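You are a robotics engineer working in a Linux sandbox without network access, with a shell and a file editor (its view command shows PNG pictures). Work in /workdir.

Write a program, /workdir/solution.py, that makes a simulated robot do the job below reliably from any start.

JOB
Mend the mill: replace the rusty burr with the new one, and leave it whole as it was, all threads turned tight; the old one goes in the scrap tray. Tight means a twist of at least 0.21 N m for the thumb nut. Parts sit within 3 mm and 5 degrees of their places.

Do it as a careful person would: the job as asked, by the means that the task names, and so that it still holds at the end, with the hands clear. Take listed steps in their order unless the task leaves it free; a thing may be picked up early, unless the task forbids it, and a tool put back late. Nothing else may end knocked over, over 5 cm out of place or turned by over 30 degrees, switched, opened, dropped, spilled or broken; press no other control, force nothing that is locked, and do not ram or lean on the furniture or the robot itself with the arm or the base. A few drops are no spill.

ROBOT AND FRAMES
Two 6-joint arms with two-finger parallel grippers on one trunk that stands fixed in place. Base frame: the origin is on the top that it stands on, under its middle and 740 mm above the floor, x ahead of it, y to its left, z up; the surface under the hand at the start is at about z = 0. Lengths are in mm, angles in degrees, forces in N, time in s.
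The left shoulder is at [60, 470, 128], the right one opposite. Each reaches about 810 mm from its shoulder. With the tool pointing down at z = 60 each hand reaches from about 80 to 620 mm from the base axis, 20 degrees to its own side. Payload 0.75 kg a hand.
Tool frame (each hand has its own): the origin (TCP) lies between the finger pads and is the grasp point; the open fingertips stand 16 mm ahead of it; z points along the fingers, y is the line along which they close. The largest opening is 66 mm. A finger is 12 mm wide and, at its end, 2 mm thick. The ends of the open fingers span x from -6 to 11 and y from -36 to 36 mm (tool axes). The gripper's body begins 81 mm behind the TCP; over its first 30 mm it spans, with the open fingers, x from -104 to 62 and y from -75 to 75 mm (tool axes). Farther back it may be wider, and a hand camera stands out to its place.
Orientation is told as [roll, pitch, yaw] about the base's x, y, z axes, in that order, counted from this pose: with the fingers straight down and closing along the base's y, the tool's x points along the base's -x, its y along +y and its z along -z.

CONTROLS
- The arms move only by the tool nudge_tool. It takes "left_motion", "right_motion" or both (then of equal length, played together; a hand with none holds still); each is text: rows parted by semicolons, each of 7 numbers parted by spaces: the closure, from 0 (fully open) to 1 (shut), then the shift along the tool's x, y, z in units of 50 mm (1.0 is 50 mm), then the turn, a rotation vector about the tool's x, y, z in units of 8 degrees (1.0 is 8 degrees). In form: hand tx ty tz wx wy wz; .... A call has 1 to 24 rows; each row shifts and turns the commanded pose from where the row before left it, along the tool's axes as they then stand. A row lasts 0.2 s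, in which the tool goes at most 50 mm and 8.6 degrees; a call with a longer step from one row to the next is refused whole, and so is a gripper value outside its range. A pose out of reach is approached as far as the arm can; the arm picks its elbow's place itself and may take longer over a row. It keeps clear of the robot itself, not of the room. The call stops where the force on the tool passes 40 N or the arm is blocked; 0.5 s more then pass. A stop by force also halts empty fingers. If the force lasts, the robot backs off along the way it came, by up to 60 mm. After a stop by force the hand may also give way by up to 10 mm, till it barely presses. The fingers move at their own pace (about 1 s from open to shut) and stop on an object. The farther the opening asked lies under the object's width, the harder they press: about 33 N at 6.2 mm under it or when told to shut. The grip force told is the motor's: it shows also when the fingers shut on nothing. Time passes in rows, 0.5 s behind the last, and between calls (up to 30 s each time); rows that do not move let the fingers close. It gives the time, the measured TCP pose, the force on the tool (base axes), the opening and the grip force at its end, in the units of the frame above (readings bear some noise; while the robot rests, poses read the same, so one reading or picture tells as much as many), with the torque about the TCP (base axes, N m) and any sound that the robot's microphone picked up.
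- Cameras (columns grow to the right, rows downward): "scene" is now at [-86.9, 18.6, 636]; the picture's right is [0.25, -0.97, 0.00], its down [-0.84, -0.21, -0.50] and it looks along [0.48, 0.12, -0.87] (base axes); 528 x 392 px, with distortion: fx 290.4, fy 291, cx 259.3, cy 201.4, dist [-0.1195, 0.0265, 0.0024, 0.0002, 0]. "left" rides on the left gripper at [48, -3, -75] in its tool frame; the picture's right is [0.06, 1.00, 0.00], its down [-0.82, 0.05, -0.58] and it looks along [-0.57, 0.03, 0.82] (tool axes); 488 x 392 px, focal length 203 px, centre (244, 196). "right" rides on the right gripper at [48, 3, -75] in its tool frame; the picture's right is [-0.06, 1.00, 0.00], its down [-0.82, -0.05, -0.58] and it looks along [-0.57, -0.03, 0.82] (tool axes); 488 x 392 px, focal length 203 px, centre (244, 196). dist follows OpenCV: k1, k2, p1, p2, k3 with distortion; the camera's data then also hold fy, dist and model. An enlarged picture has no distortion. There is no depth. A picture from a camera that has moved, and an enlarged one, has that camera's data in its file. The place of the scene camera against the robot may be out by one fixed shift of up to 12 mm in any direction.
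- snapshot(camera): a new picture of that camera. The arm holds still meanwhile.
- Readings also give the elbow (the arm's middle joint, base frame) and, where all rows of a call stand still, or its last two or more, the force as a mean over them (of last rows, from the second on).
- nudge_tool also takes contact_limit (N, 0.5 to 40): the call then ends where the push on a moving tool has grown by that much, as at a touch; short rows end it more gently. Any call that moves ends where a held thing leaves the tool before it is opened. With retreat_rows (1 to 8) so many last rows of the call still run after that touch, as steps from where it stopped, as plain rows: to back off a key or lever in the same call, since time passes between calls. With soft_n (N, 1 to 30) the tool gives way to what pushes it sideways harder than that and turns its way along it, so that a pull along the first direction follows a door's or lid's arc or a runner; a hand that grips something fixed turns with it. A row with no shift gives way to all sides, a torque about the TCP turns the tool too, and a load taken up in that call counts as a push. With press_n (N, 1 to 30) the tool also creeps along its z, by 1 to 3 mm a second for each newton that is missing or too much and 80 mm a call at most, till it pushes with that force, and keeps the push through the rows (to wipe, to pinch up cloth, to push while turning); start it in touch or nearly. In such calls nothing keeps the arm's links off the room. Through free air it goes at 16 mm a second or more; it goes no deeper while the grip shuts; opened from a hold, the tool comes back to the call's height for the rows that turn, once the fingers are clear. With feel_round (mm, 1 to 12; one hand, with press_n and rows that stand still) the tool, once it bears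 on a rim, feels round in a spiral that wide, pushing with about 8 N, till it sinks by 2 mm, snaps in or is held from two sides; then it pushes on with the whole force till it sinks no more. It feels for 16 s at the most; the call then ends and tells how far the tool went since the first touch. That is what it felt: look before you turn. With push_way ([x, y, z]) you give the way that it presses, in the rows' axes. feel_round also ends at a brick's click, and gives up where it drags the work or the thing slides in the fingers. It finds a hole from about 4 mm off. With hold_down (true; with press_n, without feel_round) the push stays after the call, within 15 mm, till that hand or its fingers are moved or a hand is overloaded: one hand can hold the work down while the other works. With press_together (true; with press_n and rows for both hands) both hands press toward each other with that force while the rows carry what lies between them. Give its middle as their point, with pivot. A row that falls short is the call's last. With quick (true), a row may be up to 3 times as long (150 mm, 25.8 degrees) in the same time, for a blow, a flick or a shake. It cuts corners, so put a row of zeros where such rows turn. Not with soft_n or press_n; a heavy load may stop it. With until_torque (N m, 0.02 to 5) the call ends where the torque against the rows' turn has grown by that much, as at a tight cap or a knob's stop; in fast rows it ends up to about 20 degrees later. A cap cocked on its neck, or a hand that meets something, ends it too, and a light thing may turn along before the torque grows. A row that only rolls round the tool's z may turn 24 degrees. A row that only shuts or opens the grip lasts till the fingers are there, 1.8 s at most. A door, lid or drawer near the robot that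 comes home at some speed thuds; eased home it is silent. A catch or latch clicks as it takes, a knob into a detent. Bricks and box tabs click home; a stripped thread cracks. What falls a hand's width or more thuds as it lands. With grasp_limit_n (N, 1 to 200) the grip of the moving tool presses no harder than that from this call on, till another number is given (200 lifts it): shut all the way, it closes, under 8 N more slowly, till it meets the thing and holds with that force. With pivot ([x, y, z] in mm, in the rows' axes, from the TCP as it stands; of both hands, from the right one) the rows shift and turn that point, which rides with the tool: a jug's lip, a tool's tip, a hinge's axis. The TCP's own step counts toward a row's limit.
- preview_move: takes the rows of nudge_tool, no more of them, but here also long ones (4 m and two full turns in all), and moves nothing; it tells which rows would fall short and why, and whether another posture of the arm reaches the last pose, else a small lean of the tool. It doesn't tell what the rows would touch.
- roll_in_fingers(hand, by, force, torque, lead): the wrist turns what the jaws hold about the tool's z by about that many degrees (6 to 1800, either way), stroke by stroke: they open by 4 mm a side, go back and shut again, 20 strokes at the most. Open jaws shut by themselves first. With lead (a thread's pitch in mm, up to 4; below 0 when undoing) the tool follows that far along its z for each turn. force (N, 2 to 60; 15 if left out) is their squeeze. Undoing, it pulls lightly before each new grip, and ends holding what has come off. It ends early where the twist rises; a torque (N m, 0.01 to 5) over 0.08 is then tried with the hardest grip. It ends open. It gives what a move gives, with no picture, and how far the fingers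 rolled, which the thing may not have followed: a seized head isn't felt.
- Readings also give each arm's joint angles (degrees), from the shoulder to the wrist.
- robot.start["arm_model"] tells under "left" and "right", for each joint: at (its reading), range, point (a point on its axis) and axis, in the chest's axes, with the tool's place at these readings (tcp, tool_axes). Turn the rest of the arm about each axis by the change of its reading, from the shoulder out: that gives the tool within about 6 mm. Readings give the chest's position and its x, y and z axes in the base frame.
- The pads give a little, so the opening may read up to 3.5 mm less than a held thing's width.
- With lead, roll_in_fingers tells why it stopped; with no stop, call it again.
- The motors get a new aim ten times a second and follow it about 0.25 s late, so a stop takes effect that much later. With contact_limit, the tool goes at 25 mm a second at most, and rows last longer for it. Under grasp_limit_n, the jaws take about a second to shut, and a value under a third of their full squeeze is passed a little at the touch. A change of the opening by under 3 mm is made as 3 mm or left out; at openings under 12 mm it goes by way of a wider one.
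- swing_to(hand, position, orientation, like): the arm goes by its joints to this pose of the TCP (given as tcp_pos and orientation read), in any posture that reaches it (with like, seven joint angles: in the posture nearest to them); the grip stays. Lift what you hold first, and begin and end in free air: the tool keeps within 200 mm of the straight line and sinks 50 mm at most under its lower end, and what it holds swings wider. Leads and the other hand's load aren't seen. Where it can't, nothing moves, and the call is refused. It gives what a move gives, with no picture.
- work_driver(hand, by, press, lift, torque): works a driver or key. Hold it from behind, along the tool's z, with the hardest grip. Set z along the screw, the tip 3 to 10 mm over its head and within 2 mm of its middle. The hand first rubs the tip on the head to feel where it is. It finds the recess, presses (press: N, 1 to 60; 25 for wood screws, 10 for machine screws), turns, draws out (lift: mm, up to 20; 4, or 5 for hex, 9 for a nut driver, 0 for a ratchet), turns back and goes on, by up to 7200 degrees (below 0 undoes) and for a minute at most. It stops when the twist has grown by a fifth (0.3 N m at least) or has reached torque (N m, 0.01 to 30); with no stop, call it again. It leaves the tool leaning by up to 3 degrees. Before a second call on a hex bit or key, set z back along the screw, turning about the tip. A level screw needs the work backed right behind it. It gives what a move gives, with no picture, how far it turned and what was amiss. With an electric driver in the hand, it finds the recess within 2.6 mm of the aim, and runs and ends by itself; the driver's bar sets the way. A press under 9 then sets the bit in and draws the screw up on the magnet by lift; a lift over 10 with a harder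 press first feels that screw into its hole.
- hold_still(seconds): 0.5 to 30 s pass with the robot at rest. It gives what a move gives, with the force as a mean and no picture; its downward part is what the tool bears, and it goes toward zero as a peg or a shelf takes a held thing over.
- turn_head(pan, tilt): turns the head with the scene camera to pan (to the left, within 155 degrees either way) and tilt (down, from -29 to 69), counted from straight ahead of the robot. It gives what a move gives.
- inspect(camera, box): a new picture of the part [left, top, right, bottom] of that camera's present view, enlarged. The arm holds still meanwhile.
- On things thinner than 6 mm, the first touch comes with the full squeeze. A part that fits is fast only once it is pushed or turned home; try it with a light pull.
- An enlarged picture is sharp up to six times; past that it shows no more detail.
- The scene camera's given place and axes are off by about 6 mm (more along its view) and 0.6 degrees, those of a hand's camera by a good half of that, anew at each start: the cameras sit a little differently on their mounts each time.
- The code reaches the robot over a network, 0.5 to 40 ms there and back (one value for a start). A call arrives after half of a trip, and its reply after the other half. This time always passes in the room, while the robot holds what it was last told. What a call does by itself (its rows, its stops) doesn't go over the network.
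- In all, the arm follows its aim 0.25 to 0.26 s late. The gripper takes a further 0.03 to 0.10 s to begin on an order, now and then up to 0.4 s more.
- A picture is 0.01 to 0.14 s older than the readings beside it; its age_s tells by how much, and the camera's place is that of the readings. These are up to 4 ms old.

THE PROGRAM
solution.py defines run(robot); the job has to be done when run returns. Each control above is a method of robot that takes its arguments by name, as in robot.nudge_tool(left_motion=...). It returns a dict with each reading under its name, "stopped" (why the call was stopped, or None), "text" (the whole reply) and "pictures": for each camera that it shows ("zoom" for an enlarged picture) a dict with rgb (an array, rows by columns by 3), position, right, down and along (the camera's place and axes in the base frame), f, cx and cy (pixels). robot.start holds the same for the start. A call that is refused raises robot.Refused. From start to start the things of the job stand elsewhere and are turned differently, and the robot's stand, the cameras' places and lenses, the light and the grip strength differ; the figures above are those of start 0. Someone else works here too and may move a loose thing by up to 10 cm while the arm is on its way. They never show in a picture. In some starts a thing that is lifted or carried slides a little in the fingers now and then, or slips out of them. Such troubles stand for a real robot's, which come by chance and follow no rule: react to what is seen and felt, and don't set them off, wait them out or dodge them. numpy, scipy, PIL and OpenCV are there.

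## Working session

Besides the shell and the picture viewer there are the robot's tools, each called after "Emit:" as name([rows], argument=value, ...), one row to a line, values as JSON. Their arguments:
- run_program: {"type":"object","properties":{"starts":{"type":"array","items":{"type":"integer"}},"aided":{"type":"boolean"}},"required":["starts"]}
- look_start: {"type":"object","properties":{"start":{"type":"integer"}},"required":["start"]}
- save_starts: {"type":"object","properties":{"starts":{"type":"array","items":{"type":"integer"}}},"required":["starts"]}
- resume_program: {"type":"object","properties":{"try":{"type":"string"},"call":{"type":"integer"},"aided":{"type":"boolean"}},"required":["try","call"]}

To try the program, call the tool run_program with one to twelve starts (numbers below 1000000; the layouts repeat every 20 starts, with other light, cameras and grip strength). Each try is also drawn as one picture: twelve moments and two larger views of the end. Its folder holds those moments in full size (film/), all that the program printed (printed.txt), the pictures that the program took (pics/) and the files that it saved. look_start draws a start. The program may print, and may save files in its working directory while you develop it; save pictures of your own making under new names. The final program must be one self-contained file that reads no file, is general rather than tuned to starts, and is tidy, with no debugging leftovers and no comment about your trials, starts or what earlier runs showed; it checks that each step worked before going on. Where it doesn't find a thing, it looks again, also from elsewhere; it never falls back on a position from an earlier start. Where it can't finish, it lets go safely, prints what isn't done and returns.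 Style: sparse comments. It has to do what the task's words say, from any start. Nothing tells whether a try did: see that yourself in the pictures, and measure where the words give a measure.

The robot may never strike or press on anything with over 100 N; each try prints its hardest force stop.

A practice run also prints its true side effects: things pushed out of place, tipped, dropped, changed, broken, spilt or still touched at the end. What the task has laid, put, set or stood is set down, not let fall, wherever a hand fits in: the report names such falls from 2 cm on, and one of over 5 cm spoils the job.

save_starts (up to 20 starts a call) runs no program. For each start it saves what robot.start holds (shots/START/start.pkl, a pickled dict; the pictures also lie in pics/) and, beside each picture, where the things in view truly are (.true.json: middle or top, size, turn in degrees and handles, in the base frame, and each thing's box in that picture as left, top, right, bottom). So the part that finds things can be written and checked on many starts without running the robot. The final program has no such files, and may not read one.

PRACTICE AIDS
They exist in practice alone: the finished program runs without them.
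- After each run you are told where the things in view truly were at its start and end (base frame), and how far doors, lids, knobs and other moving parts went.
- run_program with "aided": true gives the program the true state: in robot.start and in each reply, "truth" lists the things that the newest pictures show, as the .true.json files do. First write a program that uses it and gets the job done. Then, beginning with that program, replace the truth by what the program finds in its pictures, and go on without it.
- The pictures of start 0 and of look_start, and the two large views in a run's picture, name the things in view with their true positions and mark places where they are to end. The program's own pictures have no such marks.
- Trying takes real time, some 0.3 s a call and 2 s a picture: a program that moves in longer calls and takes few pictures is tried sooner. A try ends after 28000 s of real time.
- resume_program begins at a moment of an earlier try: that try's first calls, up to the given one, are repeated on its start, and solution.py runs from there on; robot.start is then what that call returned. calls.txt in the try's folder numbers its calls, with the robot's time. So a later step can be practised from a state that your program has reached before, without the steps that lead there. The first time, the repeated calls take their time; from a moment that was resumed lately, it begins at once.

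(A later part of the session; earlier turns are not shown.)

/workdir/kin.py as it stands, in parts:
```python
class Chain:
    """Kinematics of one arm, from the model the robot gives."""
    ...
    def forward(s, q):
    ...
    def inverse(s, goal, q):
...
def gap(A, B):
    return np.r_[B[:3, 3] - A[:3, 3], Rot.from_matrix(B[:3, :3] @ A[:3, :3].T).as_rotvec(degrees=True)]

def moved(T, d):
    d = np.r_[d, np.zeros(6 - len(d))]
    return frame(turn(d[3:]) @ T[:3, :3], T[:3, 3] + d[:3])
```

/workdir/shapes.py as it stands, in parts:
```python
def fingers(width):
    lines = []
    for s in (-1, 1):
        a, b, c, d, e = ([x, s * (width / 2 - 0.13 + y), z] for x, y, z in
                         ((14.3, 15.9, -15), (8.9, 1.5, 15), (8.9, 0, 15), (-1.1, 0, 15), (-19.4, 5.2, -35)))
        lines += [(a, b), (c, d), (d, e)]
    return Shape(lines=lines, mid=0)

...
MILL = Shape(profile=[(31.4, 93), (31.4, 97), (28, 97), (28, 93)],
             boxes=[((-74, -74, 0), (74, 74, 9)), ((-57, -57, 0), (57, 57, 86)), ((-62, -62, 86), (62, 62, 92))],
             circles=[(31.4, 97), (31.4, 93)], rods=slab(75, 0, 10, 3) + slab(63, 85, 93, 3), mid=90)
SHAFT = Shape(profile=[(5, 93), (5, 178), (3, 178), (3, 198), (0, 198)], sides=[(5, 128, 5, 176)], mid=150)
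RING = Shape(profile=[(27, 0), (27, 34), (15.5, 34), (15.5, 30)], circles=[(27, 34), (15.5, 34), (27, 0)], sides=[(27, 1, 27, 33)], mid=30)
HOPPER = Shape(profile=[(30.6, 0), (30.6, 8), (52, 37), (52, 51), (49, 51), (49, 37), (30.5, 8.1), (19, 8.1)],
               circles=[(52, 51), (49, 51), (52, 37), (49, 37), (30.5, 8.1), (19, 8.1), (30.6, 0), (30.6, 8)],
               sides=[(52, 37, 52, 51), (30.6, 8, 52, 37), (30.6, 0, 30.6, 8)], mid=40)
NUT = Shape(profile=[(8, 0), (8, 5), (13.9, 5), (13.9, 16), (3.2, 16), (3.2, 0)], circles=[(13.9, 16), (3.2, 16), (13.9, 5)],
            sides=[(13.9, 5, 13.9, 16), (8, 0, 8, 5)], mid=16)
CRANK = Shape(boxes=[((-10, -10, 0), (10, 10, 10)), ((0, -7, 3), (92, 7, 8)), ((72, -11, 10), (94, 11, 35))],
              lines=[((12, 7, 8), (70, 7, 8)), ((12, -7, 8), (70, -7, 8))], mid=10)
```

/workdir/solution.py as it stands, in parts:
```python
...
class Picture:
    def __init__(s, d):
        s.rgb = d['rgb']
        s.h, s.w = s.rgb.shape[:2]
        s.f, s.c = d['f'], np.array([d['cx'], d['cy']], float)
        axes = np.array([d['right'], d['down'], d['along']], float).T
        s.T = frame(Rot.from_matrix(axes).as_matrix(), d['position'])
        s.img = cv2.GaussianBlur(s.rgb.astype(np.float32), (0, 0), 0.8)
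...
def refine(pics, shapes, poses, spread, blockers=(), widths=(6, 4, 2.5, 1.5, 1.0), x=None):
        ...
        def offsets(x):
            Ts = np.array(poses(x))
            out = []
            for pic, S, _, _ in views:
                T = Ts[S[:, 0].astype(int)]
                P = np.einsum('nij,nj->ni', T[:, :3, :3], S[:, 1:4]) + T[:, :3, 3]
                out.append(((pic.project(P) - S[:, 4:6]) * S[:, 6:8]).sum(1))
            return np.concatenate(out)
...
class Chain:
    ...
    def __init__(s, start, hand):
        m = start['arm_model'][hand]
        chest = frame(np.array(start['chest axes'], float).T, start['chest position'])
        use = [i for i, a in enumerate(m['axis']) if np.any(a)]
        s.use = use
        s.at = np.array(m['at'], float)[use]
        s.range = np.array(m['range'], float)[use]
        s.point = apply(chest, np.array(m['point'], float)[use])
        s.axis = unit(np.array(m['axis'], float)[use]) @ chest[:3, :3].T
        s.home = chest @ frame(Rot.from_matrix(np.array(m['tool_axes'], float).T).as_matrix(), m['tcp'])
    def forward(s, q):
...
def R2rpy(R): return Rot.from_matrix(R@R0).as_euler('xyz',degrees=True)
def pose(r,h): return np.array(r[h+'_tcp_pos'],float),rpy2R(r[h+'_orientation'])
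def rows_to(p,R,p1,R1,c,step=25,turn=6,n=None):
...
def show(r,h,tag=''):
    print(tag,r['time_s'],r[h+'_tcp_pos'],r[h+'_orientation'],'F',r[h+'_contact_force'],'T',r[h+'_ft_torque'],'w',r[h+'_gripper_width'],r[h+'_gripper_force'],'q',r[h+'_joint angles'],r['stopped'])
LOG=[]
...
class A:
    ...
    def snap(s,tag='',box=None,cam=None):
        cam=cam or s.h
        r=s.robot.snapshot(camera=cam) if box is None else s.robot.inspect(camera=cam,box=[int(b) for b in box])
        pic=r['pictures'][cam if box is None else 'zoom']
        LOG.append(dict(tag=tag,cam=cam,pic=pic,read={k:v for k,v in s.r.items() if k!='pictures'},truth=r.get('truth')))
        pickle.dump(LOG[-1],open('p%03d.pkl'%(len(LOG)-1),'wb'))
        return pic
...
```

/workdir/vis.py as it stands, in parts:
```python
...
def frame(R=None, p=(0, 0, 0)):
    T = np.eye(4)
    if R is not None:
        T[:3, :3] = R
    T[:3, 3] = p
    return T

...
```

View /workdir/pics/m.png

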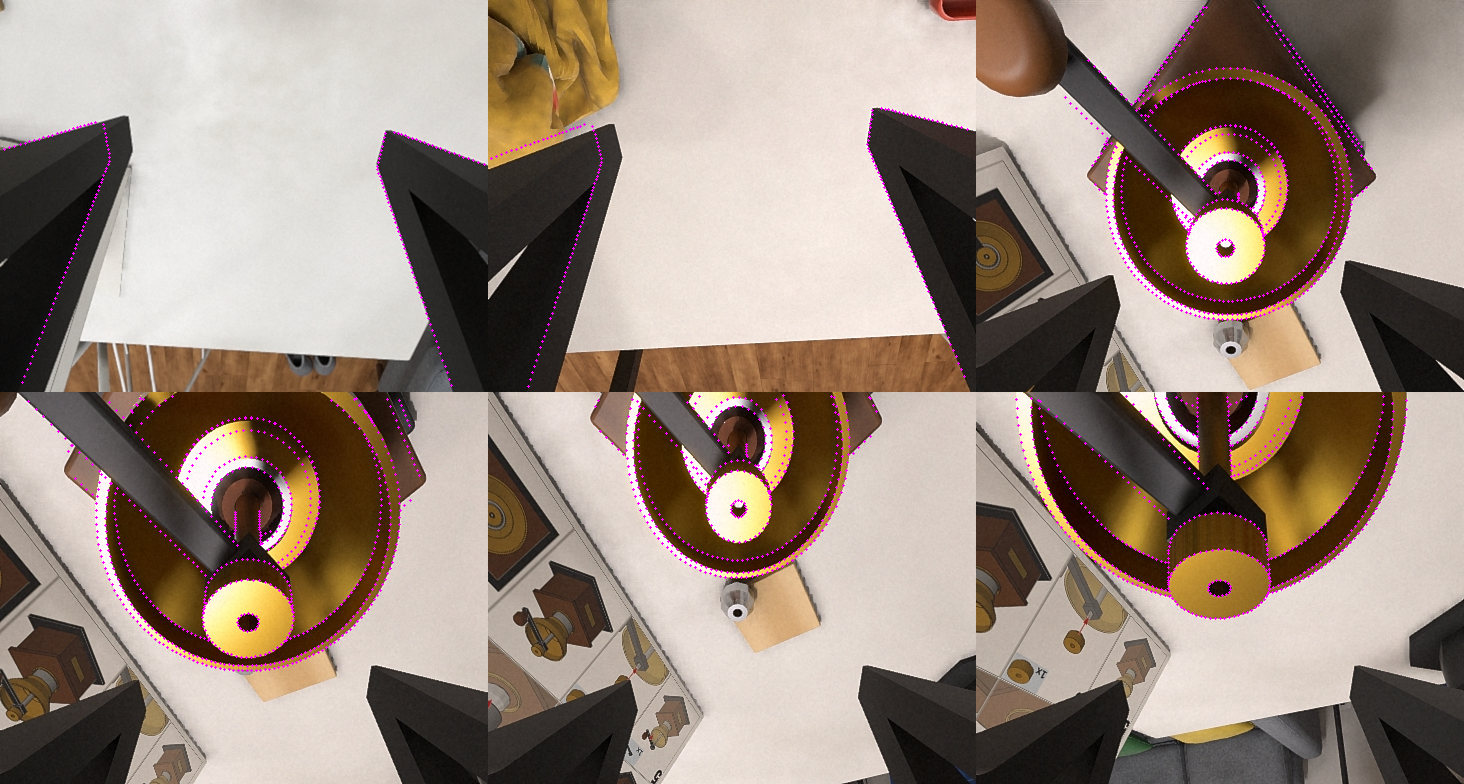

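```bash
cd /workdir; cat > t5.py <<'E'
import pickle
for f in ('vis.py','kin.py','exp/base.py'): exec(open(f).read())
from scipy.optimize import least_squares
OUT=pickle.load(open('cal.pkl','rb'))
def loads(ch,q):
    T,J=ch.forward(q)
    # gravity moment proxies: mass at the hand, 120 mm behind the TCP
    c=T[:3,:3]@[0,0,-120]
    return -(J[2]+np.radians(np.cross(J[3:].T,c))[:,2])/np.radians(1)/400
for (run,h),(obs,st) in OUT.items():
    ch=Chain(st,h); Q=[ch.inverse(o[0],o[1][ch.use]) for o in obs]; L=[loads(ch,q) for q in Q]
    for flex in (0,1,2):
        def res(v,raw=False):
            out=[]
            for o,q,l in zip(obs,Q,L):
                d=v[:6]+(v[6:12]*l if flex else 0)+(v[18:24]*np.tanh(l*30) if flex==2 else 0)
                T=ch.forward(q+d)[0]@frame(p=v[15:18]); g=gap(moved(T,np.r_[v[12:14],0,0,0,v[14]]),o[2]); out.append(g)
            out=np.array(out)
            return out if raw else np.r_[(out/[.5,.5,.5,.15,.15,.7]).ravel(),v[:6]/3,v[6:12]/2,v[12:15]/.4,v[15:18]/(5 if '11' in run else .5),v[18:24]/.5]
        o=least_squares(res,np.zeros(24),loss='soft_l1'); r=res(o.x,True)
        print(run,h,flex,'off',o.x[:6],'flex',o.x[6:12],'bl',o.x[18:24],'rms',np.sqrt((r**2).mean(0)))
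E
python3 t5.py
```

```text
008_start5 left 0 off [ 0.2   0.12  0.02 -0.15 -0.28  1.18] flex [ 0.  0.  0. -0. -0. -0.] bl [0. 0. 0. 0. 0. 0.] rms [0.82 0.3  0.41 0.17 0.09 0.42]
008_start5 left 1 off [ 0.2  -0.06 -0.12 -0.15 -0.27  1.19] flex [-0.    0.16  0.3   1.61 -1.23 -0.  ] bl [0. 0. 0. 0. 0. 0.] rms [0.8  0.25 0.4  0.15 0.08 0.42]
008_start5 left 2 off [ 0.2  -0.09 -0.12 -0.15 -0.26  1.19] flex [-0.    0.18  0.32  0.11 -1.   -0.  ] bl [ 0.   -0.   -0.    0.14 -0.03 -0.  ] rms [0.8  0.24 0.39 0.15 0.07 0.42]
008_start5 right 0 off [-1.13 -0.32 -0.11  2.97  0.72  1.02] flex [-0.  0.  0. -0.  0.  0.] bl [0. 0. 0. 0. 0. 0.] rms [1.22 0.39 0.74 0.23 0.11 1.16]
008_start5 right 1 off [-1.13 -0.73  0.19  2.97  0.7   1.06] flex [ 0.    0.32 -0.17  0.59 -1.72 -0.  ] bl [0. 0. 0. 0. 0. 0.] rms [1.24 0.24 0.8  0.15 0.1  1.16]
008_start5 right 2 off [-1.13 -0.73  0.18  2.97  0.7   1.05] flex [-0.    0.33 -0.15  0.05 -1.73 -0.  ] bl [-0.   -0.02  0.01  0.07 -0.   -0.  ] rms [1.25 0.23 0.8  0.15 0.09 1.16]
008_start11 left 0 off [-0.52 -0.5   0.63  1.51 -1.24  0.72] flex [0. 0. 0. 0. 0. 0.] bl [0. 0. 0. 0. 0. 0.] rms [0.69 0.46 0.42 0.25 0.1  0.27]
008_start11 left 1 off [-0.51 -0.9   0.61  1.5  -1.23  0.76] flex [ 0.    0.29  0.28  0.57 -1.52  0.  ] bl [0. 0. 0. 0. 0. 0.] rms [0.73 0.46 0.44 0.19 0.09 0.27]
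008_start11 left 2 off [-0.51 -0.91  0.58  1.5  -1.22  0.75] flex [ 0.    0.31  0.31  0.08 -1.47  0.  ] bl [ 0.   -0.02  0.02  0.08 -0.01  0.  ] rms [0.71 0.48 0.44 0.18 0.09 0.27]
008_start11 right 0 off [ 1.1   0.2  -0.05 -2.37 -0.76  4.32] flex [ 0. -0.  0.  0. -0.  0.] bl [0. 0. 0. 0. 0. 0.] rms [1.07 0.42 0.6  0.12 0.12 1.34]
008_start11 right 1 off [ 1.1  -0.09 -1.12 -2.37 -0.68  4.31] flex [ 0.    0.24  1.46 -0.31 -1.82 -0.  ] bl [0. 0. 0. 0. 0. 0.] rms [1.06 0.34 0.51 0.1  0.12 1.34]
008_start11 right 2 off [ 1.1  -0.08 -1.09 -2.37 -0.69  4.31] flex [-0.    0.23  1.44 -0.04 -2.08  0.  ] bl [-0.   -0.   -0.03 -0.05  0.03 -0.  ] rms [1.05 0.34 0.51 0.1  0.12 1.34]
```

```bash
cd /workdir; mkdir -p src; cat > src/a_geom.py <<'E'
"""Replaces the rusty burr of a coffee mill with the new one and puts the mill together again."""
import cv2
import numpy as np
from scipy.optimize import least_squares
from scipy.spatial.transform import Rotation

DOWN = np.diag([-1.0, 1.0, -1.0])


class Trouble(Exception):
    """A step that could not be done."""


# ---------------------------------------------------------------- geometry (mm, degrees)

def frame(R=None, p=(0, 0, 0)):
    T = np.eye(4)
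    if R is not None:
        T[:3, :3] = R
    T[:3, 3] = p
    return T


def inv(T):
    return frame(T[:3, :3].T, -T[:3, :3].T @ T[:3, 3])


def apply(T, P):
    return np.asarray(P, float) @ T[:3, :3].T + T[:3, 3]


def turn(v):
    return Rotation.from_rotvec(v, degrees=True).as_matrix()


def rotvec(R):
    return Rotation.from_matrix(R).as_rotvec(degrees=True)


def unit(v):
    v = np.asarray(v, float)
    return v / np.maximum(np.linalg.norm(v, axis=-1, keepdims=True), 1e-9)


def norm(v):
    return float(np.linalg.norm(v))


def wrap(angle):
    return (angle + 180) % 360 - 180


def bearing(v):
    return float(np.degrees(np.arctan2(v[1], v[0])))


def upright(x=0.0, y=0.0, z=0.0, yaw=0.0):
    return frame(turn([0, 0, yaw]), [x, y, z])


def tilt(T):
    return float(np.degrees(np.arccos(np.clip(T[2, 2], -1, 1))))


def hand_at(p, yaw, pitch=0.0):
    """Tool pose with the fingers down, leaning forward along the yaw by pitch."""
    return frame(turn([0, 0, yaw]) @ turn([0, -pitch, 0]) @ DOWN, p)


def gap(A, B):
    """Shift and turn from A to B, in the outer frame's axes."""
    return np.r_[B[:3, 3] - A[:3, 3], rotvec(B[:3, :3] @ A[:3, :3].T)]


def moved(T, d):
    d = np.r_[d, np.zeros(6 - len(d))]
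    return frame(turn(d[3:]) @ T[:3, :3], T[:3, 3] + d[:3])


def jog(T, d, height=0.0):
    """T shifted and turned in its own axes, about the point at that height on its z."""
    R, pivot = turn(d[3:]), np.array([0, 0, height])
    return T @ frame(R, d[:3] + pivot - R @ pivot)


class Shape:
    """A body as a turned profile and boxes, with the edges that show in a picture."""

    def __init__(self, profile=(), boxes=(), circles=(), sides=(), lines=(), rods=(), mid=0.0):
        self.profile, self.boxes, self.mid = profile, boxes, mid
        self.circles, self.sides, self.lines, self.rods = circles, sides, lines, rods

    def edges(self, eye, scale):
        """Rows of point and tangent, about five pixels apart."""
        out = [np.zeros((0, 6))]

        def line(a, b):
            n = int(np.clip(norm(b - a) * scale / 5, 2, 80))
            out.append(np.c_[a + (np.arange(n)[:, None] + 0.5) / n * (b - a), np.tile(unit(b - a), (n, 1))])

        for r, z, *centre in self.circles:
            n = int(np.clip(2 * np.pi * r * scale / 5, 16, 200))
            c, s = np.cos(np.arange(n) * 2 * np.pi / n), np.sin(np.arange(n) * 2 * np.pi / n)
            out.append(np.c_[r * c + sum(centre), r * s, np.full(n, z), -s, c, np.zeros(n)])
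        for r0, z0, r1, z1, *centre in self.sides:
            axis = np.array([sum(centre), 0.0])
            q = (r0 + (r1 - r0) * (eye[2] - z0) / (z1 - z0)) / max(norm(eye[:2] - axis), 1e-6)
            for sign in (-1, 1) if abs(q) < 0.98 else ():
                a = np.radians(bearing(eye[:2] - axis)) + sign * np.arccos(q)
                u = np.array([np.cos(a), np.sin(a)])
                line(np.r_[axis + r0 * u, z0], np.r_[axis + r1 * u, z1])
        for a, b in self.lines:
            line(np.array(a, float), np.array(b, float))
        for a, b, r, n1, n2 in self.rods:
            n = unit(np.cross(b - a, a - eye))
            n *= np.sign(n @ (n1 + n2))
            if min(n @ n1, n @ n2) > 0:
                line(a + r * n, b + r * n)
        return np.vstack(out)

    def hides(self, eye, P):
        d = P - eye
        end = 1 - 1.2 / np.linalg.norm(d, axis=1)
        d = np.where(np.abs(d) < 1e-9, 1e-9, d)
        hit = np.zeros(len(P), bool)
        for (r0, z0), (r1, z1) in zip(self.profile[:-1], self.profile[1:]):
            if z0 == z1:
                t = (z0 - eye[2]) / d[:, 2]
                r = np.hypot(eye[0] + t * d[:, 0], eye[1] + t * d[:, 1])
                hit |= (t > 0) & (t < end) & (r > min(r0, r1)) & (r < max(r0, r1))
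                continue
            slope = (r1 - r0) / (z1 - z0)
            r = r0 + slope * (eye[2] - z0)
            a = d[:, 0] ** 2 + d[:, 1] ** 2 - (slope * d[:, 2]) ** 2 + 1e-12
            b = d[:, :2] @ eye[:2] - slope * d[:, 2] * r
            disc = b * b - a * (eye[:2] @ eye[:2] - r * r)
            for sign in (-1, 1):
                t = (-b + sign * np.sqrt(np.abs(disc))) / a
                z = eye[2] + t * d[:, 2]
                hit |= (disc > 0) & (t > 0) & (t < end) & (z > min(z0, z1)) & (z < max(z0, z1))
        for low, high in self.boxes:
            ta, tb = (np.array(low) - eye) / d, (np.array(high) - eye) / d
            t0, t1 = np.minimum(ta, tb).max(1), np.maximum(ta, tb).min(1)
            hit |= (t0 < t1) & (t0 > 0) & (t0 < end)
        return hit


def slab(half, z0, z1, r):
    """The rounded long edges of a square plate."""
    rods, h = [], half - r
    for k in range(4):
        R = turn([0, 0, 90 * k])
        for z, up in ((z1 - r, 1), (z0 + r, -1)):
            rods.append((R @ [h, 3 - h, z], R @ [h, h - 3, z], r, R[:, 0], np.array([0, 0, up])))
    return rods


def square(half, z, half_y=None):
    c = [(sx * half, sy * (half_y or half), z) for sx, sy in ((1, 1), (-1, 1), (-1, -1), (1, -1))]
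    return list(zip(c, c[1:] + c[:1]))


def finger_edges(width):
    lines = []
    for side in (-1, 1):
        a, b, c, d, e = ([x, side * (width / 2 - 0.13 + y), z] for x, y, z in
                         ((14.3, 15.9, -15), (8.9, 1.5, 15), (8.9, 0, 15), (-1.1, 0, 15), (-19.4, 5.2, -35)))
        lines += [(a, b), (c, d), (d, e)]
    return Shape(lines=lines)


def finger_bulk(width):
    boxes, y = [], width / 2 - 0.8
    for x0, x1, thick, z0, z1 in ((-5, 11.5, 7.5, 6, 16), (-9, 13.5, 13, -4, 6), (-13, 15, 18, -15, -4),
                                  (-21, 19, 28, -35, -15), (-32, 24, 50, -70, -35)):
        boxes += [((x0, y, z0), (x1, y + thick, z1)), ((x0, -y - thick, z0), (x1, -y, z1))]
    return Shape(boxes=boxes)

E
sed -n '/^MILL/,$p' shapes.py > src/b_shapes.py
cat > src/c_vision.py <<'E'


# ---------------------------------------------------------------- vision

class Thing:
    """A shape with its pose on another thing, in a hand or in the room."""

    def __init__(self, name, shape, T, on=None):
        self.name, self.shape, self.T, self.on = name, shape, T, on

    def pose(self):
        return self.T if self.on is None else self.on.pose() @ self.T

    def put_on(self, on):
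        self.T = self.pose() if on is None else inv(on.pose()) @ self.pose()
        self.on = on


class Picture:
    def __init__(self, data, T=None):
        self.rgb = data['rgb']
        self.h, self.w = self.rgb.shape[:2]
        self.f, self.c = data['f'], np.array([data['cx'], data['cy']]) - 0.5
        if data.get('dist') is not None:
            K = np.array([[self.f, 0, self.c[0]], [0, data.get('fy', self.f), self.c[1]], [0, 0, 1]])
            plain = np.array([[self.f, 0, self.c[0]], [0, self.f, self.c[1]], [0, 0, 1]])
            self.rgb = cv2.undistort(self.rgb, K, np.array(data['dist'], float), None, plain)
        axes = np.array([data['right'], data['down'], data['along']], float).T
        self.T = frame(Rotation.from_matrix(axes).as_matrix(), data['position']) if T is None else T
        self.img = cv2.GaussianBlur(self.rgb.astype(np.float32), (0, 0), 0.8)
        self.maps = {}

    def project(self, P):
        P = (np.asarray(P, float) - self.T[:3, 3]) @ self.T[:3, :3]
        return self.c + self.f * P[..., :2] / np.maximum(P[..., 2:], 1.0)

    def ray(self, uv):
        return self.T[:3, :3] @ unit(np.r_[uv - self.c, self.f])

    def on_level(self, uv, z):
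        d = self.ray(uv)
        return self.T[:3, 3] + d * (z - self.T[2, 3]) / min(d[2], -1e-3)

    def inside(self, uv, margin=3):
        return (uv > margin).all(-1) & (uv < [self.w - 1 - margin, self.h - 1 - margin]).all(-1)

    def box_round(self, P, zoom):
        half = np.array([self.w, self.h]) / zoom / 2
        uv = np.clip(self.project(P), half, [self.w, self.h] - half)
        return [int(round(v)) for v in (*(uv - half), *(uv + half))]

    def outline(self, things, others=()):
        """Rows of thing number, point on the thing, pixel and edge normal for the edges in view."""
        bodies = [(t.shape, t.pose()) for t in (*things, *(o for o in others if o not in things))]
        out = []
        for i, (shape, T) in enumerate(bodies[:len(things)]):
            eye = apply(inv(T), self.T[:3, 3])
            E = shape.edges(eye, self.f / max(norm(eye - [0, 0, shape.mid]), 60))
            E = E[self.inside(self.project(apply(T, E[:, :3])))]
            for other, To in bodies:
                E = E[~other.hides(apply(inv(To), self.T[:3, 3]), apply(inv(To) @ T, E[:, :3]))]
            uv = self.project(apply(T, E[:, :3]))
            along = unit(self.project(apply(T, E[:, :3] + 0.1 * E[:, 3:])) - uv)
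            out.append(np.c_[np.full(len(E), i), E[:, :3], uv, along[:, 1], -along[:, 0]])
        return np.vstack(out)

    def edges_across(self, S, reach):
        """Places and strengths of the edges met along each outline point's normal."""
        s = np.arange(-reach - 1, reach + 2, dtype=np.float32)
        uv, n, colour = S[:, None, 4:6], S[:, None, 6:8], 0
        for aside in (-1.5, 0, 1.5):
            xy = (uv + aside * n[..., ::-1] * [-1, 1] + s[None, :, None] * n).astype(np.float32)
            colour = colour + cv2.remap(self.img, xy[..., 0], xy[..., 1], cv2.INTER_LINEAR,
                                        borderMode=cv2.BORDER_REPLICATE) / 3
        g = np.linalg.norm(colour[:, 2:] - colour[:, :-2], axis=2) / 2
        a, b, c = g[:, :-2], g[:, 1:-1], g[:, 2:]
        peak = (b > a) & (b >= c)
        at = s[2:-2] + np.where(peak, 0.5 * (a - c) / np.minimum(a - 2 * b + c, -1e-6), 0)
        return at, np.where(peak, b ** 2 / (b ** 2 + 16), 0)

    def edge_maps(self, blur):
        if blur not in self.maps:
            gx, gy = (cv2.Sobel(self.img, cv2.CV_32F, i, 1 - i) / 8 for i in (1, 0))
            xx, xy, yy = (gx * gx).sum(2), (gx * gy).sum(2), (gy * gy).sum(2)
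            self.maps[blur] = []
            for a in np.arange(12) * np.pi / 6:
                m = np.maximum((np.cos(a) * (xx - yy) + 2 * np.sin(a) * xy) / (xx + yy + 25), 0) ** 2
                m = cv2.dilate(m.astype(np.float32), np.ones((3, 3)))
                self.maps[blur].append(cv2.GaussianBlur(m, (0, 0), blur))
        return self.maps[blur]

    def best_shift(self, S, reach, blur=1.5):
        """The shift in pixels that lays the outline best on the picture's edges, and its score."""
        if len(S) < 12:
            return np.zeros(2), 0.0
        S, size = S[::1 + len(S) // 400], 2 * reach + 1
        maps = [cv2.copyMakeBorder(m, *[reach] * 4, cv2.BORDER_CONSTANT, value=0.1) for m in self.edge_maps(blur)]
        total = np.zeros((size, size), np.float32)
        bins = np.round(np.arctan2(S[:, 7], S[:, 6]) * 12 / np.pi).astype(int) % 12
        for (u, v), b in zip(np.round(S[:, 4:6]).astype(int), bins):
            total += maps[b][v:v + size, u:u + size]
        v, u = np.unravel_index(total.argmax(), total.shape)
        return np.array([u - reach, v - reach], float), float(total.max()) / len(S)


def seek(pic, root, things, guesses, reach, others=(), level=True, blur=1.5):
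    """Poses of root, best first, from sliding each guess over the picture.

    A level search keeps the guess's height; otherwise it is swung about the camera.
    """
    kept, found = root.T, []
    base = np.eye(4) if root.on is None else root.on.pose()
    for T in guesses:
        for span in (reach, 5):
            root.T = inv(base) @ T
            shift, score = pic.best_shift(pic.outline(things, others), span, blur)
            middle = apply(T, [0, 0, root.shape.mid])
            uv = pic.project(middle)
            if level:
                T = moved(T, pic.on_level(uv + shift, middle[2]) - middle)
            else:
                R = turn(np.degrees(np.cross(pic.ray(uv), pic.ray(uv + shift))))
                T = frame(R, pic.T[:3, 3] - R @ pic.T[:3, 3]) @ T
        found.append((score, T))
    root.T = kept
    return sorted(found, key=lambda f: -f[0])


def fit(pics, free, things, others=(), widths=(4, 2.5, 1.5, 1.0)):
    """Moves the free things (each with its spread in shift and turn) till the edges of things match.

    Returns each thing's share of matched edges and the information matrix of the motion.
    """
    start = {t: t.T for t in free}
    spread = np.concatenate([np.array(s, float) for s in free.values()])
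    used = np.flatnonzero(spread)

    def place(x):
        d = np.zeros(len(spread))
        d[used] = x
        for t, step in zip(free, d.reshape(-1, 6)):
            t.T = jog(start[t], step, t.shape.mid)

    def offsets(x):
        place(x)
        poses, out = np.array([t.pose() for t in things]), []
        for pic, S in views:
            T = poses[S[:, 0].astype(int)]
            P = np.einsum('nij,nj->ni', T[:, :3, :3], S[:, 1:4]) + T[:, :3, 3]
            out.append(((pic.project(P) - S[:, 4:6]) * S[:, 6:8]).sum(1))
        return np.concatenate(out)

    x, prior = np.zeros(len(used)), np.diag(spread[used] ** -2.0)
    for width in widths:
        views = [(pic, S) for pic in pics for S in [pic.outline(things, others)] if len(S)]
        if not views:
            return dict.fromkeys(things, 0.0), prior
        met = [pic.edges_across(S, int(3 * width + 2)) for pic, S in views]
        at, strength = (np.vstack([m[k] for m in met]) for k in (0, 1))
        J = np.array([offsets(x + e) for e in 1e-3 * np.eye(len(x))]).T / 1e-3
        d = np.zeros(len(at))
        for _ in range(5):
            like = strength * np.exp(-0.5 * ((at - d[:, None]) / width) ** 2)
            total = like.sum(1) + 1e-9
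            weighted = J.T * total / (total + 0.15) / (4 * width ** 2)
            H = weighted @ J + prior
            step = np.linalg.solve(H, weighted @ ((like * at).sum(1) / total - d) - prior @ x)
            x, d = x + step, d + J @ step
        place(x)
    owner, match = np.concatenate([S[:, 0] for _, S in views]), like.max(1)
    return {t: float(match[owner == i].sum() / ((owner == i).sum() + 5)) for i, t in enumerate(things)}, H
E
cat > src/d_arm.py <<'E'


# ---------------------------------------------------------------- arms

class Chain:
    """Kinematics of one arm, from the model that the robot gives."""

    def __init__(self, start, hand):
        model = start['arm_model'][hand]
        chest = frame(np.array(start['chest axes'], float).T, start['chest position'])
        self.used = [i for i, axis in enumerate(model['axis']) if np.any(axis)]
        self.at, self.range, point, axis = (np.array(model[k], float)[self.used]
                                            for k in ('at', 'range', 'point', 'axis'))
        self.point, self.axis = apply(chest, point), unit(axis) @ chest[:3, :3].T
        axes = Rotation.from_matrix(np.array(model['tool_axes'], float).T).as_matrix()
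        self.home = chest @ frame(axes, model['tcp'])

    def forward(self, q):
        T, joints = np.eye(4), []
        for R, axis, point in zip(turn(self.axis * (q - self.at)[:, None]), self.axis, self.point):
            joints.append((T[:3, :3] @ axis, apply(T, point)))
            T = T @ frame(R, point - R @ point)
        T = T @ self.home
        axis, point = np.array(joints).transpose(1, 0, 2)
        return T, np.c_[np.radians(np.cross(axis, T[:3, 3] - point)), axis].T

    def inverse(self, goal, q):
        weight = np.array([1, 1, 1, 4, 4, 4.0])
        for _ in range(40):
            T, J = self.forward(q)
            miss, J = gap(T, goal) * weight, J * weight[:, None]
            if np.abs(miss).max() < 0.01:
                return q
            step = np.linalg.solve(J.T @ J + 0.02 * np.eye(6), J.T @ miss)
            q = q + step * min(1, 20 / np.abs(step).max())
        return None


class Arm:
    """One arm. Poses given to it are true poses; it allows for its joints' offsets and its sag."""

    def __init__(self, robot, hand):
        self.robot, self.hand, self.state = robot, hand, robot.start
        self.chain = Chain(robot.start, hand)
        self.shoulder = self.chain.point[1]
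        self.offsets, self.base, self.closure = np.zeros(6), np.eye(4), 0.0
        self.mount = inv(self.read()) @ Picture(robot.start['pictures'][hand]).T
        self.fingers = Thing('fingers', finger_bulk(66), np.eye(4), self)
        self.views = []
        self.update(robot.start)
        self.rest()

    def read(self):
        R = Rotation.from_euler('xyz', self.state[self.hand + '_orientation'], degrees=True).as_matrix()
        return frame(R @ DOWN, self.state[self.hand + '_tcp_pos'])

    def update(self, reply):
        self.state = {k: v for k, v in reply.items() if k != 'pictures'}
        q = np.array(reply[self.hand + '_joint angles'], float)[self.chain.used]
        exact = self.chain.inverse(self.read(), q)
        self.q = q if exact is None else exact
        self.width = reply[self.hand + '_gripper_width']
        self.force = np.array(reply[self.hand + '_contact_force'])
        self.torque = np.array(reply[self.hand + '_ft_torque'])
        self.fingers.shape = finger_bulk(self.width)
        self.true = self.base @ self.chain.forward(self.q + self.offsets)[0]
        show(self)  #DEV

    def pose(self):
        return self.true

    def rest(self):
        """After a call that chose its own end: the command now stands where the arm is."""
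        self.aim, self.trim, self.goal = self.read(), np.zeros(6), self.true

    def joints_for(self, T):
        """Joint readings at which the tool is truly at T, or None."""
        T = inv(self.base) @ T
        wrist = apply(T, [0, 0, -200]) - self.shoulder
        q = self.chain.at.copy()
        q[0] = bearing(wrist) * self.chain.axis[0, 2]
        q[1:] = [0, 90, 0, 80, 0]
        about = self.chain.forward(q)
        twist = wrap(bearing(T[:3, 1]) - bearing(about[0][:3, 1]))
        q[5] = twist * np.sign(about[1][5, 5])
        q = self.chain.inverse(T, q)
        return None if q is None else q - self.offsets

    def reaches(self, *poses, margin=5):
        for T in poses:
            q = self.joints_for(T)
            if q is None or q[2] < 22 + margin or q[4] < 8 or \
                    (q < self.chain.range[:, 0] + margin).any() or (q > self.chain.range[:, 1] - margin).any():
                return False
        return True

    def reading_for(self, T):
        q = self.joints_for(T)
        if q is None:
            raise Trouble('a pose is out of reach')
        return self.chain.forward(q)[0]

    def send(self, aims, **options):
        """Plays one row for each commanded pose; tells whether all of them were played."""
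        for first in range(0, len(aims), 24):
            rows = []
            for T in aims[first:first + 24]:
                step = inv(self.aim) @ T
                rows.append([self.closure, *step[:3, 3] / 50, *rotvec(step[:3, :3]) / 8])
                self.aim = T
            text = '; '.join(' '.join('%.5f' % v for v in row) for row in rows)
            self.update(self.robot.nudge_tool(**{self.hand + '_motion': text}, **options))
            if self.state['stopped']:
                self.rest()
                return False
        return True

    def move(self, *poses, step=30.0, **options):
        """Goes through the poses on straight lines, by at most step a row."""
        aims, last = [], self.aim
        for T in poses:
            aim = moved(self.reading_for(T), self.trim)
            d = gap(last, aim)
            n = int(np.ceil(max(norm(d[:3]) / step, norm(d[3:]) / min(8, 1 + step / 3), 0.5)))
            aims += [moved(last, d * (k + 1) / n) for k in range(n)]
            last = aim
        self.goal = poses[-1]
        return self.send(aims, **options)

    def settle(self, T=None, tolerance=(0.8, 1.5, 0.7), tries=6):
        """Trims the command till the tool rests within the tolerance (sideways, height, angle) of T."""
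        if T is not None:
            self.move(T, step=8)
        for _ in range(tries):
            miss = gap(self.true, self.goal)
            if all(np.array([norm(miss[:2]), abs(miss[2]), norm(miss[3:])]) < tolerance):
                return True
            self.trim = np.clip(self.trim + 0.8 * miss, -np.repeat([20, 4], 3), np.repeat([20, 4], 3))
            self.move(self.goal, step=8)
        return False

    def wait(self, seconds=0.5):
        self.update(self.robot.hold_still(seconds=seconds))

    def grip(self, width, **options):
        self.closure = float(np.clip(1 - width / 66, 0, 1))
        self.send([self.aim] * 3, **options)

    def look(self, at=None, zoom=1.0):
        T = self.true @ self.mount
        if at is None:
            return Picture(self.robot.snapshot(camera=self.hand)['pictures'][self.hand], T)
        view = Picture(self.robot.start['pictures'][self.hand], T)
        return Picture(self.robot.inspect(camera=self.hand, box=view.box_round(at, zoom))['pictures']['zoom'], T)

    def find_mount(self):
        """Measures where the camera sits from the dark fingers against the light table."""
        pic = self.look(apply(self.true, [0, 0, 0]), 2)
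        grey = pic.img.max(2, keepdims=True)
        dark = np.percentile(grey, 15)
        pic.img = np.repeat(np.clip(grey, dark + 35, dark + 150), 3, 2)
        tips, along = Thing('fingertips', finger_edges(self.width), self.true), pic.T[:3, 2]
        best = (0.0, self.true)
        for depth in range(-12, 13, 3):
            tips.T = moved(self.true, depth * along)
            shift, _ = pic.best_shift(pic.outline([tips]), 35)
            tips.T = moved(tips.T, pic.T[:3, :2] @ shift * 98 / pic.f)
            score = fit([pic], {tips: [4, 4, 4, 0.3, 0.3, 0.3]}, [tips], widths=(5, 3, 2, 1.2))[0][tips]
            best = max(best, (score, tips.T), key=lambda b: b[0])
        tips.T = best[1]
        note('mount', [pic], [tips], best[0], (inv(best[1]) @ pic.T)[:3, 3])  #DEV
        if best[0] > 0.8:
            self.mount = inv(best[1]) @ pic.T
        return best[0] > 0.8

    def learn(self, seen, information, anchor, height):
        """Adds a view of the anchor, seen at another pose than its own, and fits the joints' offsets anew."""
        known = np.linalg.inv(np.linalg.inv(information) + np.diag([0.5, 0.5, 0.5, 0.15, 0.15, 0.2]) ** 2)
        self.views.append((self.q, inv(self.true) @ seen, np.linalg.cholesky(known).T))
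        pivot = upright(z=height)

        def base(v):
            return upright(*anchor[:2, 3] + v[6:8], v[8]) @ upright(yaw=v[9]) @ upright(*-anchor[:2, 3])

        def misses(v):
            out = [v / [1.2, 0.6, 0.8, 2.5, 2, 3, 12, 12, 1.0, 2]]
            for q, relative, weight in self.views:
                T = base(v) @ self.chain.forward(q + v[:6])[0] @ relative
                out.append(weight @ gap(np.eye(4), inv(anchor @ pivot) @ T @ pivot))
            return np.concatenate(out)

        v = least_squares(misses, np.zeros(10), loss='soft_l1', f_scale=3).x
        goal = self.reading_for(self.goal)
        self.offsets, self.base = v[:6], base(v)
        self.update(self.state)
        self.goal = moved(self.true, gap(self.read(), goal))
        log('learn', self.hand, v, misses(v)[10:].round(1))  #DEV
E
cat > src/dev.py <<'E'
import pickle, base64, time, zlib
np.set_printoptions(precision=2, suppress=True, linewidth=220)
DEV = dict(n=0, calls=0, truth=None, save=True, t0=time.time())
def log(*a):
    with open('log.txt', 'a') as f:
        f.write('[%d] ' % DEV['calls'] + ' '.join(('%.2f' % x) if isinstance(x, (float, np.floating)) else str(x) for x in a) + '\n')
def show(arm):
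    r, h = arm.state, arm.hand
    log('   .', h[0], r['time_s'], arm.true[:3, 3], np.array(r[h + '_orientation']), 'F', arm.force, 'T', arm.torque, 'w', arm.width, r[h + '_gripper_force'], r['stopped'] or '', *[l for l in r['text'].split('\n') if not l.startswith(('left', 'right', 'chest', 'head', 'time'))])
def overlay(pic, things, others=()):
    im = pic.rgb[:, :, ::-1].copy()
    if things:
        for row in pic.outline(things, others):
            u, v = np.round(row[4:6]).astype(int)
            im[v:v + 2, u:u + 2] = [(255, 0, 255), (0, 255, 0), (255, 255, 0), (0, 0, 255), (255, 0, 0), (0, 128, 255), (255, 255, 255), (128, 0, 255)][int(row[0]) % 8]
    return im
def note(tag, pics, things, *a, others=()):
    DEV['n'] += 1
    log('NOTE', DEV['n'], tag, *a)
    if not DEV['save']: return
    for k, pic in enumerate(pics):
        cv2.imwrite('n%03d_%d_%s.jpg' % (DEV['n'], k, tag.replace(' ', '_')), overlay(pic, things, others))
    rec = dict(tag=tag, pics=[dict(jpg=cv2.imencode('.jpg', p.rgb, [1, 96])[1], f=p.f, c=p.c, T=p.T) for p in pics], things=[(t.name, t.pose()) for t in things], others=[(t.name, t.pose()) for t in others],
               width=[t.on.width for t in others if t.name == 'fingers'], truth=DEV['truth'])
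    pickle.dump(rec, open('n%03d.pkl' % DEV['n'], 'wb'))
def truth(name):
    for t in DEV['truth'] or []:
        if t['name'] == name: return t
def tlog(*names):
    for n in names:
        t = truth(n)
        if t: log('TRUTH', n, t['centre'], t['yaw'], t['tilt'])
class Spy:
    def __init__(s, robot, start=None):
        s.robot, s.start, s.Refused = robot, start or robot.start, robot.Refused
        DEV['truth'] = robot.start.get('truth')
    def __getattr__(s, name):
        def call(**kw):
            r = getattr(s.robot, name)(**kw)
            DEV['calls'] += 1
            if r.get('truth'): DEV['truth'] = r['truth']
            return r
        return call
class Pk(pickle.Pickler):
    def persistent_id(s, o):
        if isinstance(o, Spy): return 'robot'
        if isinstance(o, type) and o.__name__ in globals() and globals()[o.__name__] is o: return 'cls ' + o.__name__
        if isinstance(o, Shape):
            for k, v in globals().items():
                if v is o: return 'cls ' + k
def checkpoint(job, tag):
    import io
    b = io.BytesIO(); Pk(b).dump((job, DEV['calls'], DEV['n']))
    open('ck_%s.bin' % tag.replace(' ', '_'), 'wb').write(b.getvalue())
    if DEV.get('start') is None:
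        DEV['start'] = 1; pickle.dump(job.robot.start, open('start.pkl', 'wb'))
    log('CHECKPOINT', tag, 'real %.0f' % (time.time() - DEV['t0']))
def restore(robot):
    import io
    start, blob = pickle.loads(zlib.decompress(base64.b64decode(STATE)))
    spy = Spy(robot, start)
    class U(pickle.Unpickler):
        def persistent_load(s, pid): return spy if pid == 'robot' else globals()[pid[4:]]
    job, DEV['calls'], DEV['n'] = U(io.BytesIO(blob)).load()
    return job
E
cat > build.py <<'E'
import sys,glob,re,pickle,zlib,base64,io
# usage: build.py final | build.py main.py [run_dir checkpoint]
parts=sorted(glob.glob('src/[a-z]_*.py'))
src=''.join(open(p).read() for p in parts)
if sys.argv[1]=='final':
    src=''.join(l for l in src.splitlines(True) if '#DEV' not in l)
    open('solution.py','w').write(src)
else:
    src+='\n'+open('src/dev.py').read()
    if len(sys.argv)>2:
        blob=open(f'{sys.argv[2]}/ck_{sys.argv[3]}.bin','rb').read()
        st=pickle.load(open(f'{sys.argv[2]}/start.pkl','rb'))
        src+='\nSTATE=%r\n'%base64.b64encode(zlib.compress(pickle.dumps((st,blob)))).decode()
        print([l for l in open(f'{sys.argv[2]}/log.txt') if 'CHECKPOINT '+sys.argv[3].replace('_',' ')+' real' in l])
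    src+='\n'+open(sys.argv[1]).read()
    open('solution.py','w').write(src)
compile(src,'solution.py','exec')
E
cat > exp/d1.py <<'E'
class J: pass
def see(j,arm,zoom=1.8,reach=0,extra={},at=None):
    things=[j.mill]+[t for t in j.parts if t.on is not None]+[j.shaft]
    ot=[arm.fingers]
    pics=[arm.look()]
    if reach:
        j.mill.T=seek(pics[0],j.mill,things,[j.mill.T@upright(yaw=y) for y in (-8,-4,0,4,8)],reach,ot,level=False)[0][1]
    fit(pics,{j.mill:[8,8,8,3,3,3]},things,ot)
    pics.append(arm.look(apply(j.mill.T,[0,0,150]) if at is None else at,zoom))
    sc,H=fit(pics,{j.mill:[8,8,8,3,3,3],**extra},things,ot,(2.5,1.5,1,1))
    note('see',pics,things,{t.name:round(s,2) for t,s in sc.items()},gap(j.anchor,j.mill.T),others=ot)
    return H
def run(robot):
    j=J(); j.robot=robot=Spy(robot); t=truth('coffee mill')
    j.anchor=upright(*t['centre'][:2],0,t['yaw']); j.mill=Thing('mill',MILL,j.anchor); j.shaft=Thing('shaft',SHAFT,np.eye(4),j.mill)
    j.parts=[Thing(n,s,upright(z=z),j.mill) for n,s,z in (('ring',RING,93),('hopper',HOPPER,119),('crank',CRANK,178),('nut',NUT,188))]
    j.arm=a=Arm(robot,'left'); m=j.anchor[:3,3]; u=unit((m-a.shoulder)*[1,1,0]); j.az=az=bearing(u)
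    a.move(hand_at([300,470,250],0)); a.find_mount()
    for k,(back,z,pitch) in enumerate([(130,300,0),(170,180,25),(30,260,0)]):
        if k==2: a.move(hand_at(m-u*150+[0,0,270],az,0))
        a.move(hand_at(m-u*back+[0,0,z],az,pitch)); a.wait()
        j.mill.T=j.anchor; H=see(j,a,reach=40 if k==0 else 15); a.learn(j.mill.T,H,j.anchor,MILL.mid); j.mill.T=j.anchor
    a.settle(j.mill.T@hand_at([0,0,232],az-t['yaw'])); a.grip(44); see(j,a)
    checkpoint(j,'above')
    a.settle(j.mill.T@hand_at([0,0,208],az-t['yaw']),(0.4,0.8,0.5),10); see(j,a,3,at=apply(j.mill.T,[0,0,200]))
    checkpoint(j,'atnut')
    a.grip(0); a.wait(); see(j,a,3,at=apply(j.mill.T,[0,0,200])); tlog('thumb nut','coffee mill','mill crank')
    for k in range(2):
        r=robot.roll_in_fingers(hand='left',by=-360,force=30,lead=-1.0); a.update(r); a.rest()
        see(j,a,3,at=apply(j.mill.T,[0,0,200]),extra={j.parts[3]:[.3,.3,3,1,1,0]}); tlog('thumb nut','coffee mill','mill crank'); log(j.parts[3].T[:3,3])
    checkpoint(j,'rolled')
E
cat > L.sh <<'E'
#!/bin/bash
# last run dir
ls -d /workdir/runs/* | tail -1
E
chmod +x L.sh; python3 build.py exp/d1.py
```

```text
(no output)
```

Emit:
run_program(starts=[0], aided=true)

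```text
start 0: the program ran to its end; ended at 190 s after 43 calls; force stops 0; side effects: none; picture: runs/009_start0/film.png
truly, at the start (base frame, mm): coffee mill middle [216.0, 131.0, 99.0], turned -82.0 degrees; new burr middle [223.0, 348.0, 23.0], turned 4.0 degrees; ring burr middle [216.0, 131.0, 110.0], turned -82.0 degrees; bean hopper middle [216.0, 131.0, 145.0], turned -82.0 degrees; mill crank middle [222.0, 89.0, 196.0], turned -82.0 degrees; thumb nut middle [216.0, 131.0, 196.0], turned -82.0 degrees; rusty burr middle [216.0, 131.0, 111.0], turned -82.0 degrees; mill scrap top [301.0, -48.0, 4.0], turned -77.0 degrees; small yellow t-shirt middle [298.0, -461.0, 32.0], its own corners (two of the hem, then the upper outer ends) [[219.0, -465.0, 1.0], [291.0, -457.0, 1.0], [347.0, -559.0, 1.0], [243.0, -384.0, 1.0]], the middle of its top edge [382.0, -484.0, 5.0], 21% lying open; spare part board middle [252.0, 314.0, 5.0], turned -102.0 degrees; coffee mill leaflet middle [548.0, 131.0, 133.0], turned -95.0 degrees
truly, at the end (base frame, mm): coffee mill middle [216.0, 131.0, 99.0], turned -82.0 degrees; new burr middle [223.0, 348.0, 23.0], turned 4.0 degrees; ring burr middle [216.0, 131.0, 110.0], turned -82.0 degrees; bean hopper middle [216.0, 131.0, 145.0], turned -82.0 degrees; mill crank middle [222.0, 88.0, 193.0], turned -82.0 degrees; thumb nut middle [216.0, 131.0, 198.0], turned -113.0 degrees; rusty burr middle [216.0, 131.0, 111.0], turned -82.0 degrees; mill scrap top [301.0, -48.0, 4.0], turned -77.0 degrees; spare part board middle [252.0, 314.0, 5.0], turned -102.0 degrees; scrap tray middle [301.0, -48.0, 12.0], turned -77.0 degrees; small yellow t-shirt middle [298.0, -461.0, 32.0], its own corners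 (two of the hem, then the upper outer ends) [[219.0, -465.0, 1.0], [291.0, -457.0, 1.0], [347.0, -559.0, 1.0], [243.0, -384.0, 1.0]], the middle of its top edge [382.0, -484.0, 5.0], 21% lying open; coffee mill leaflet middle [548.0, 131.0, 133.0], turned -95.0 degrees
```

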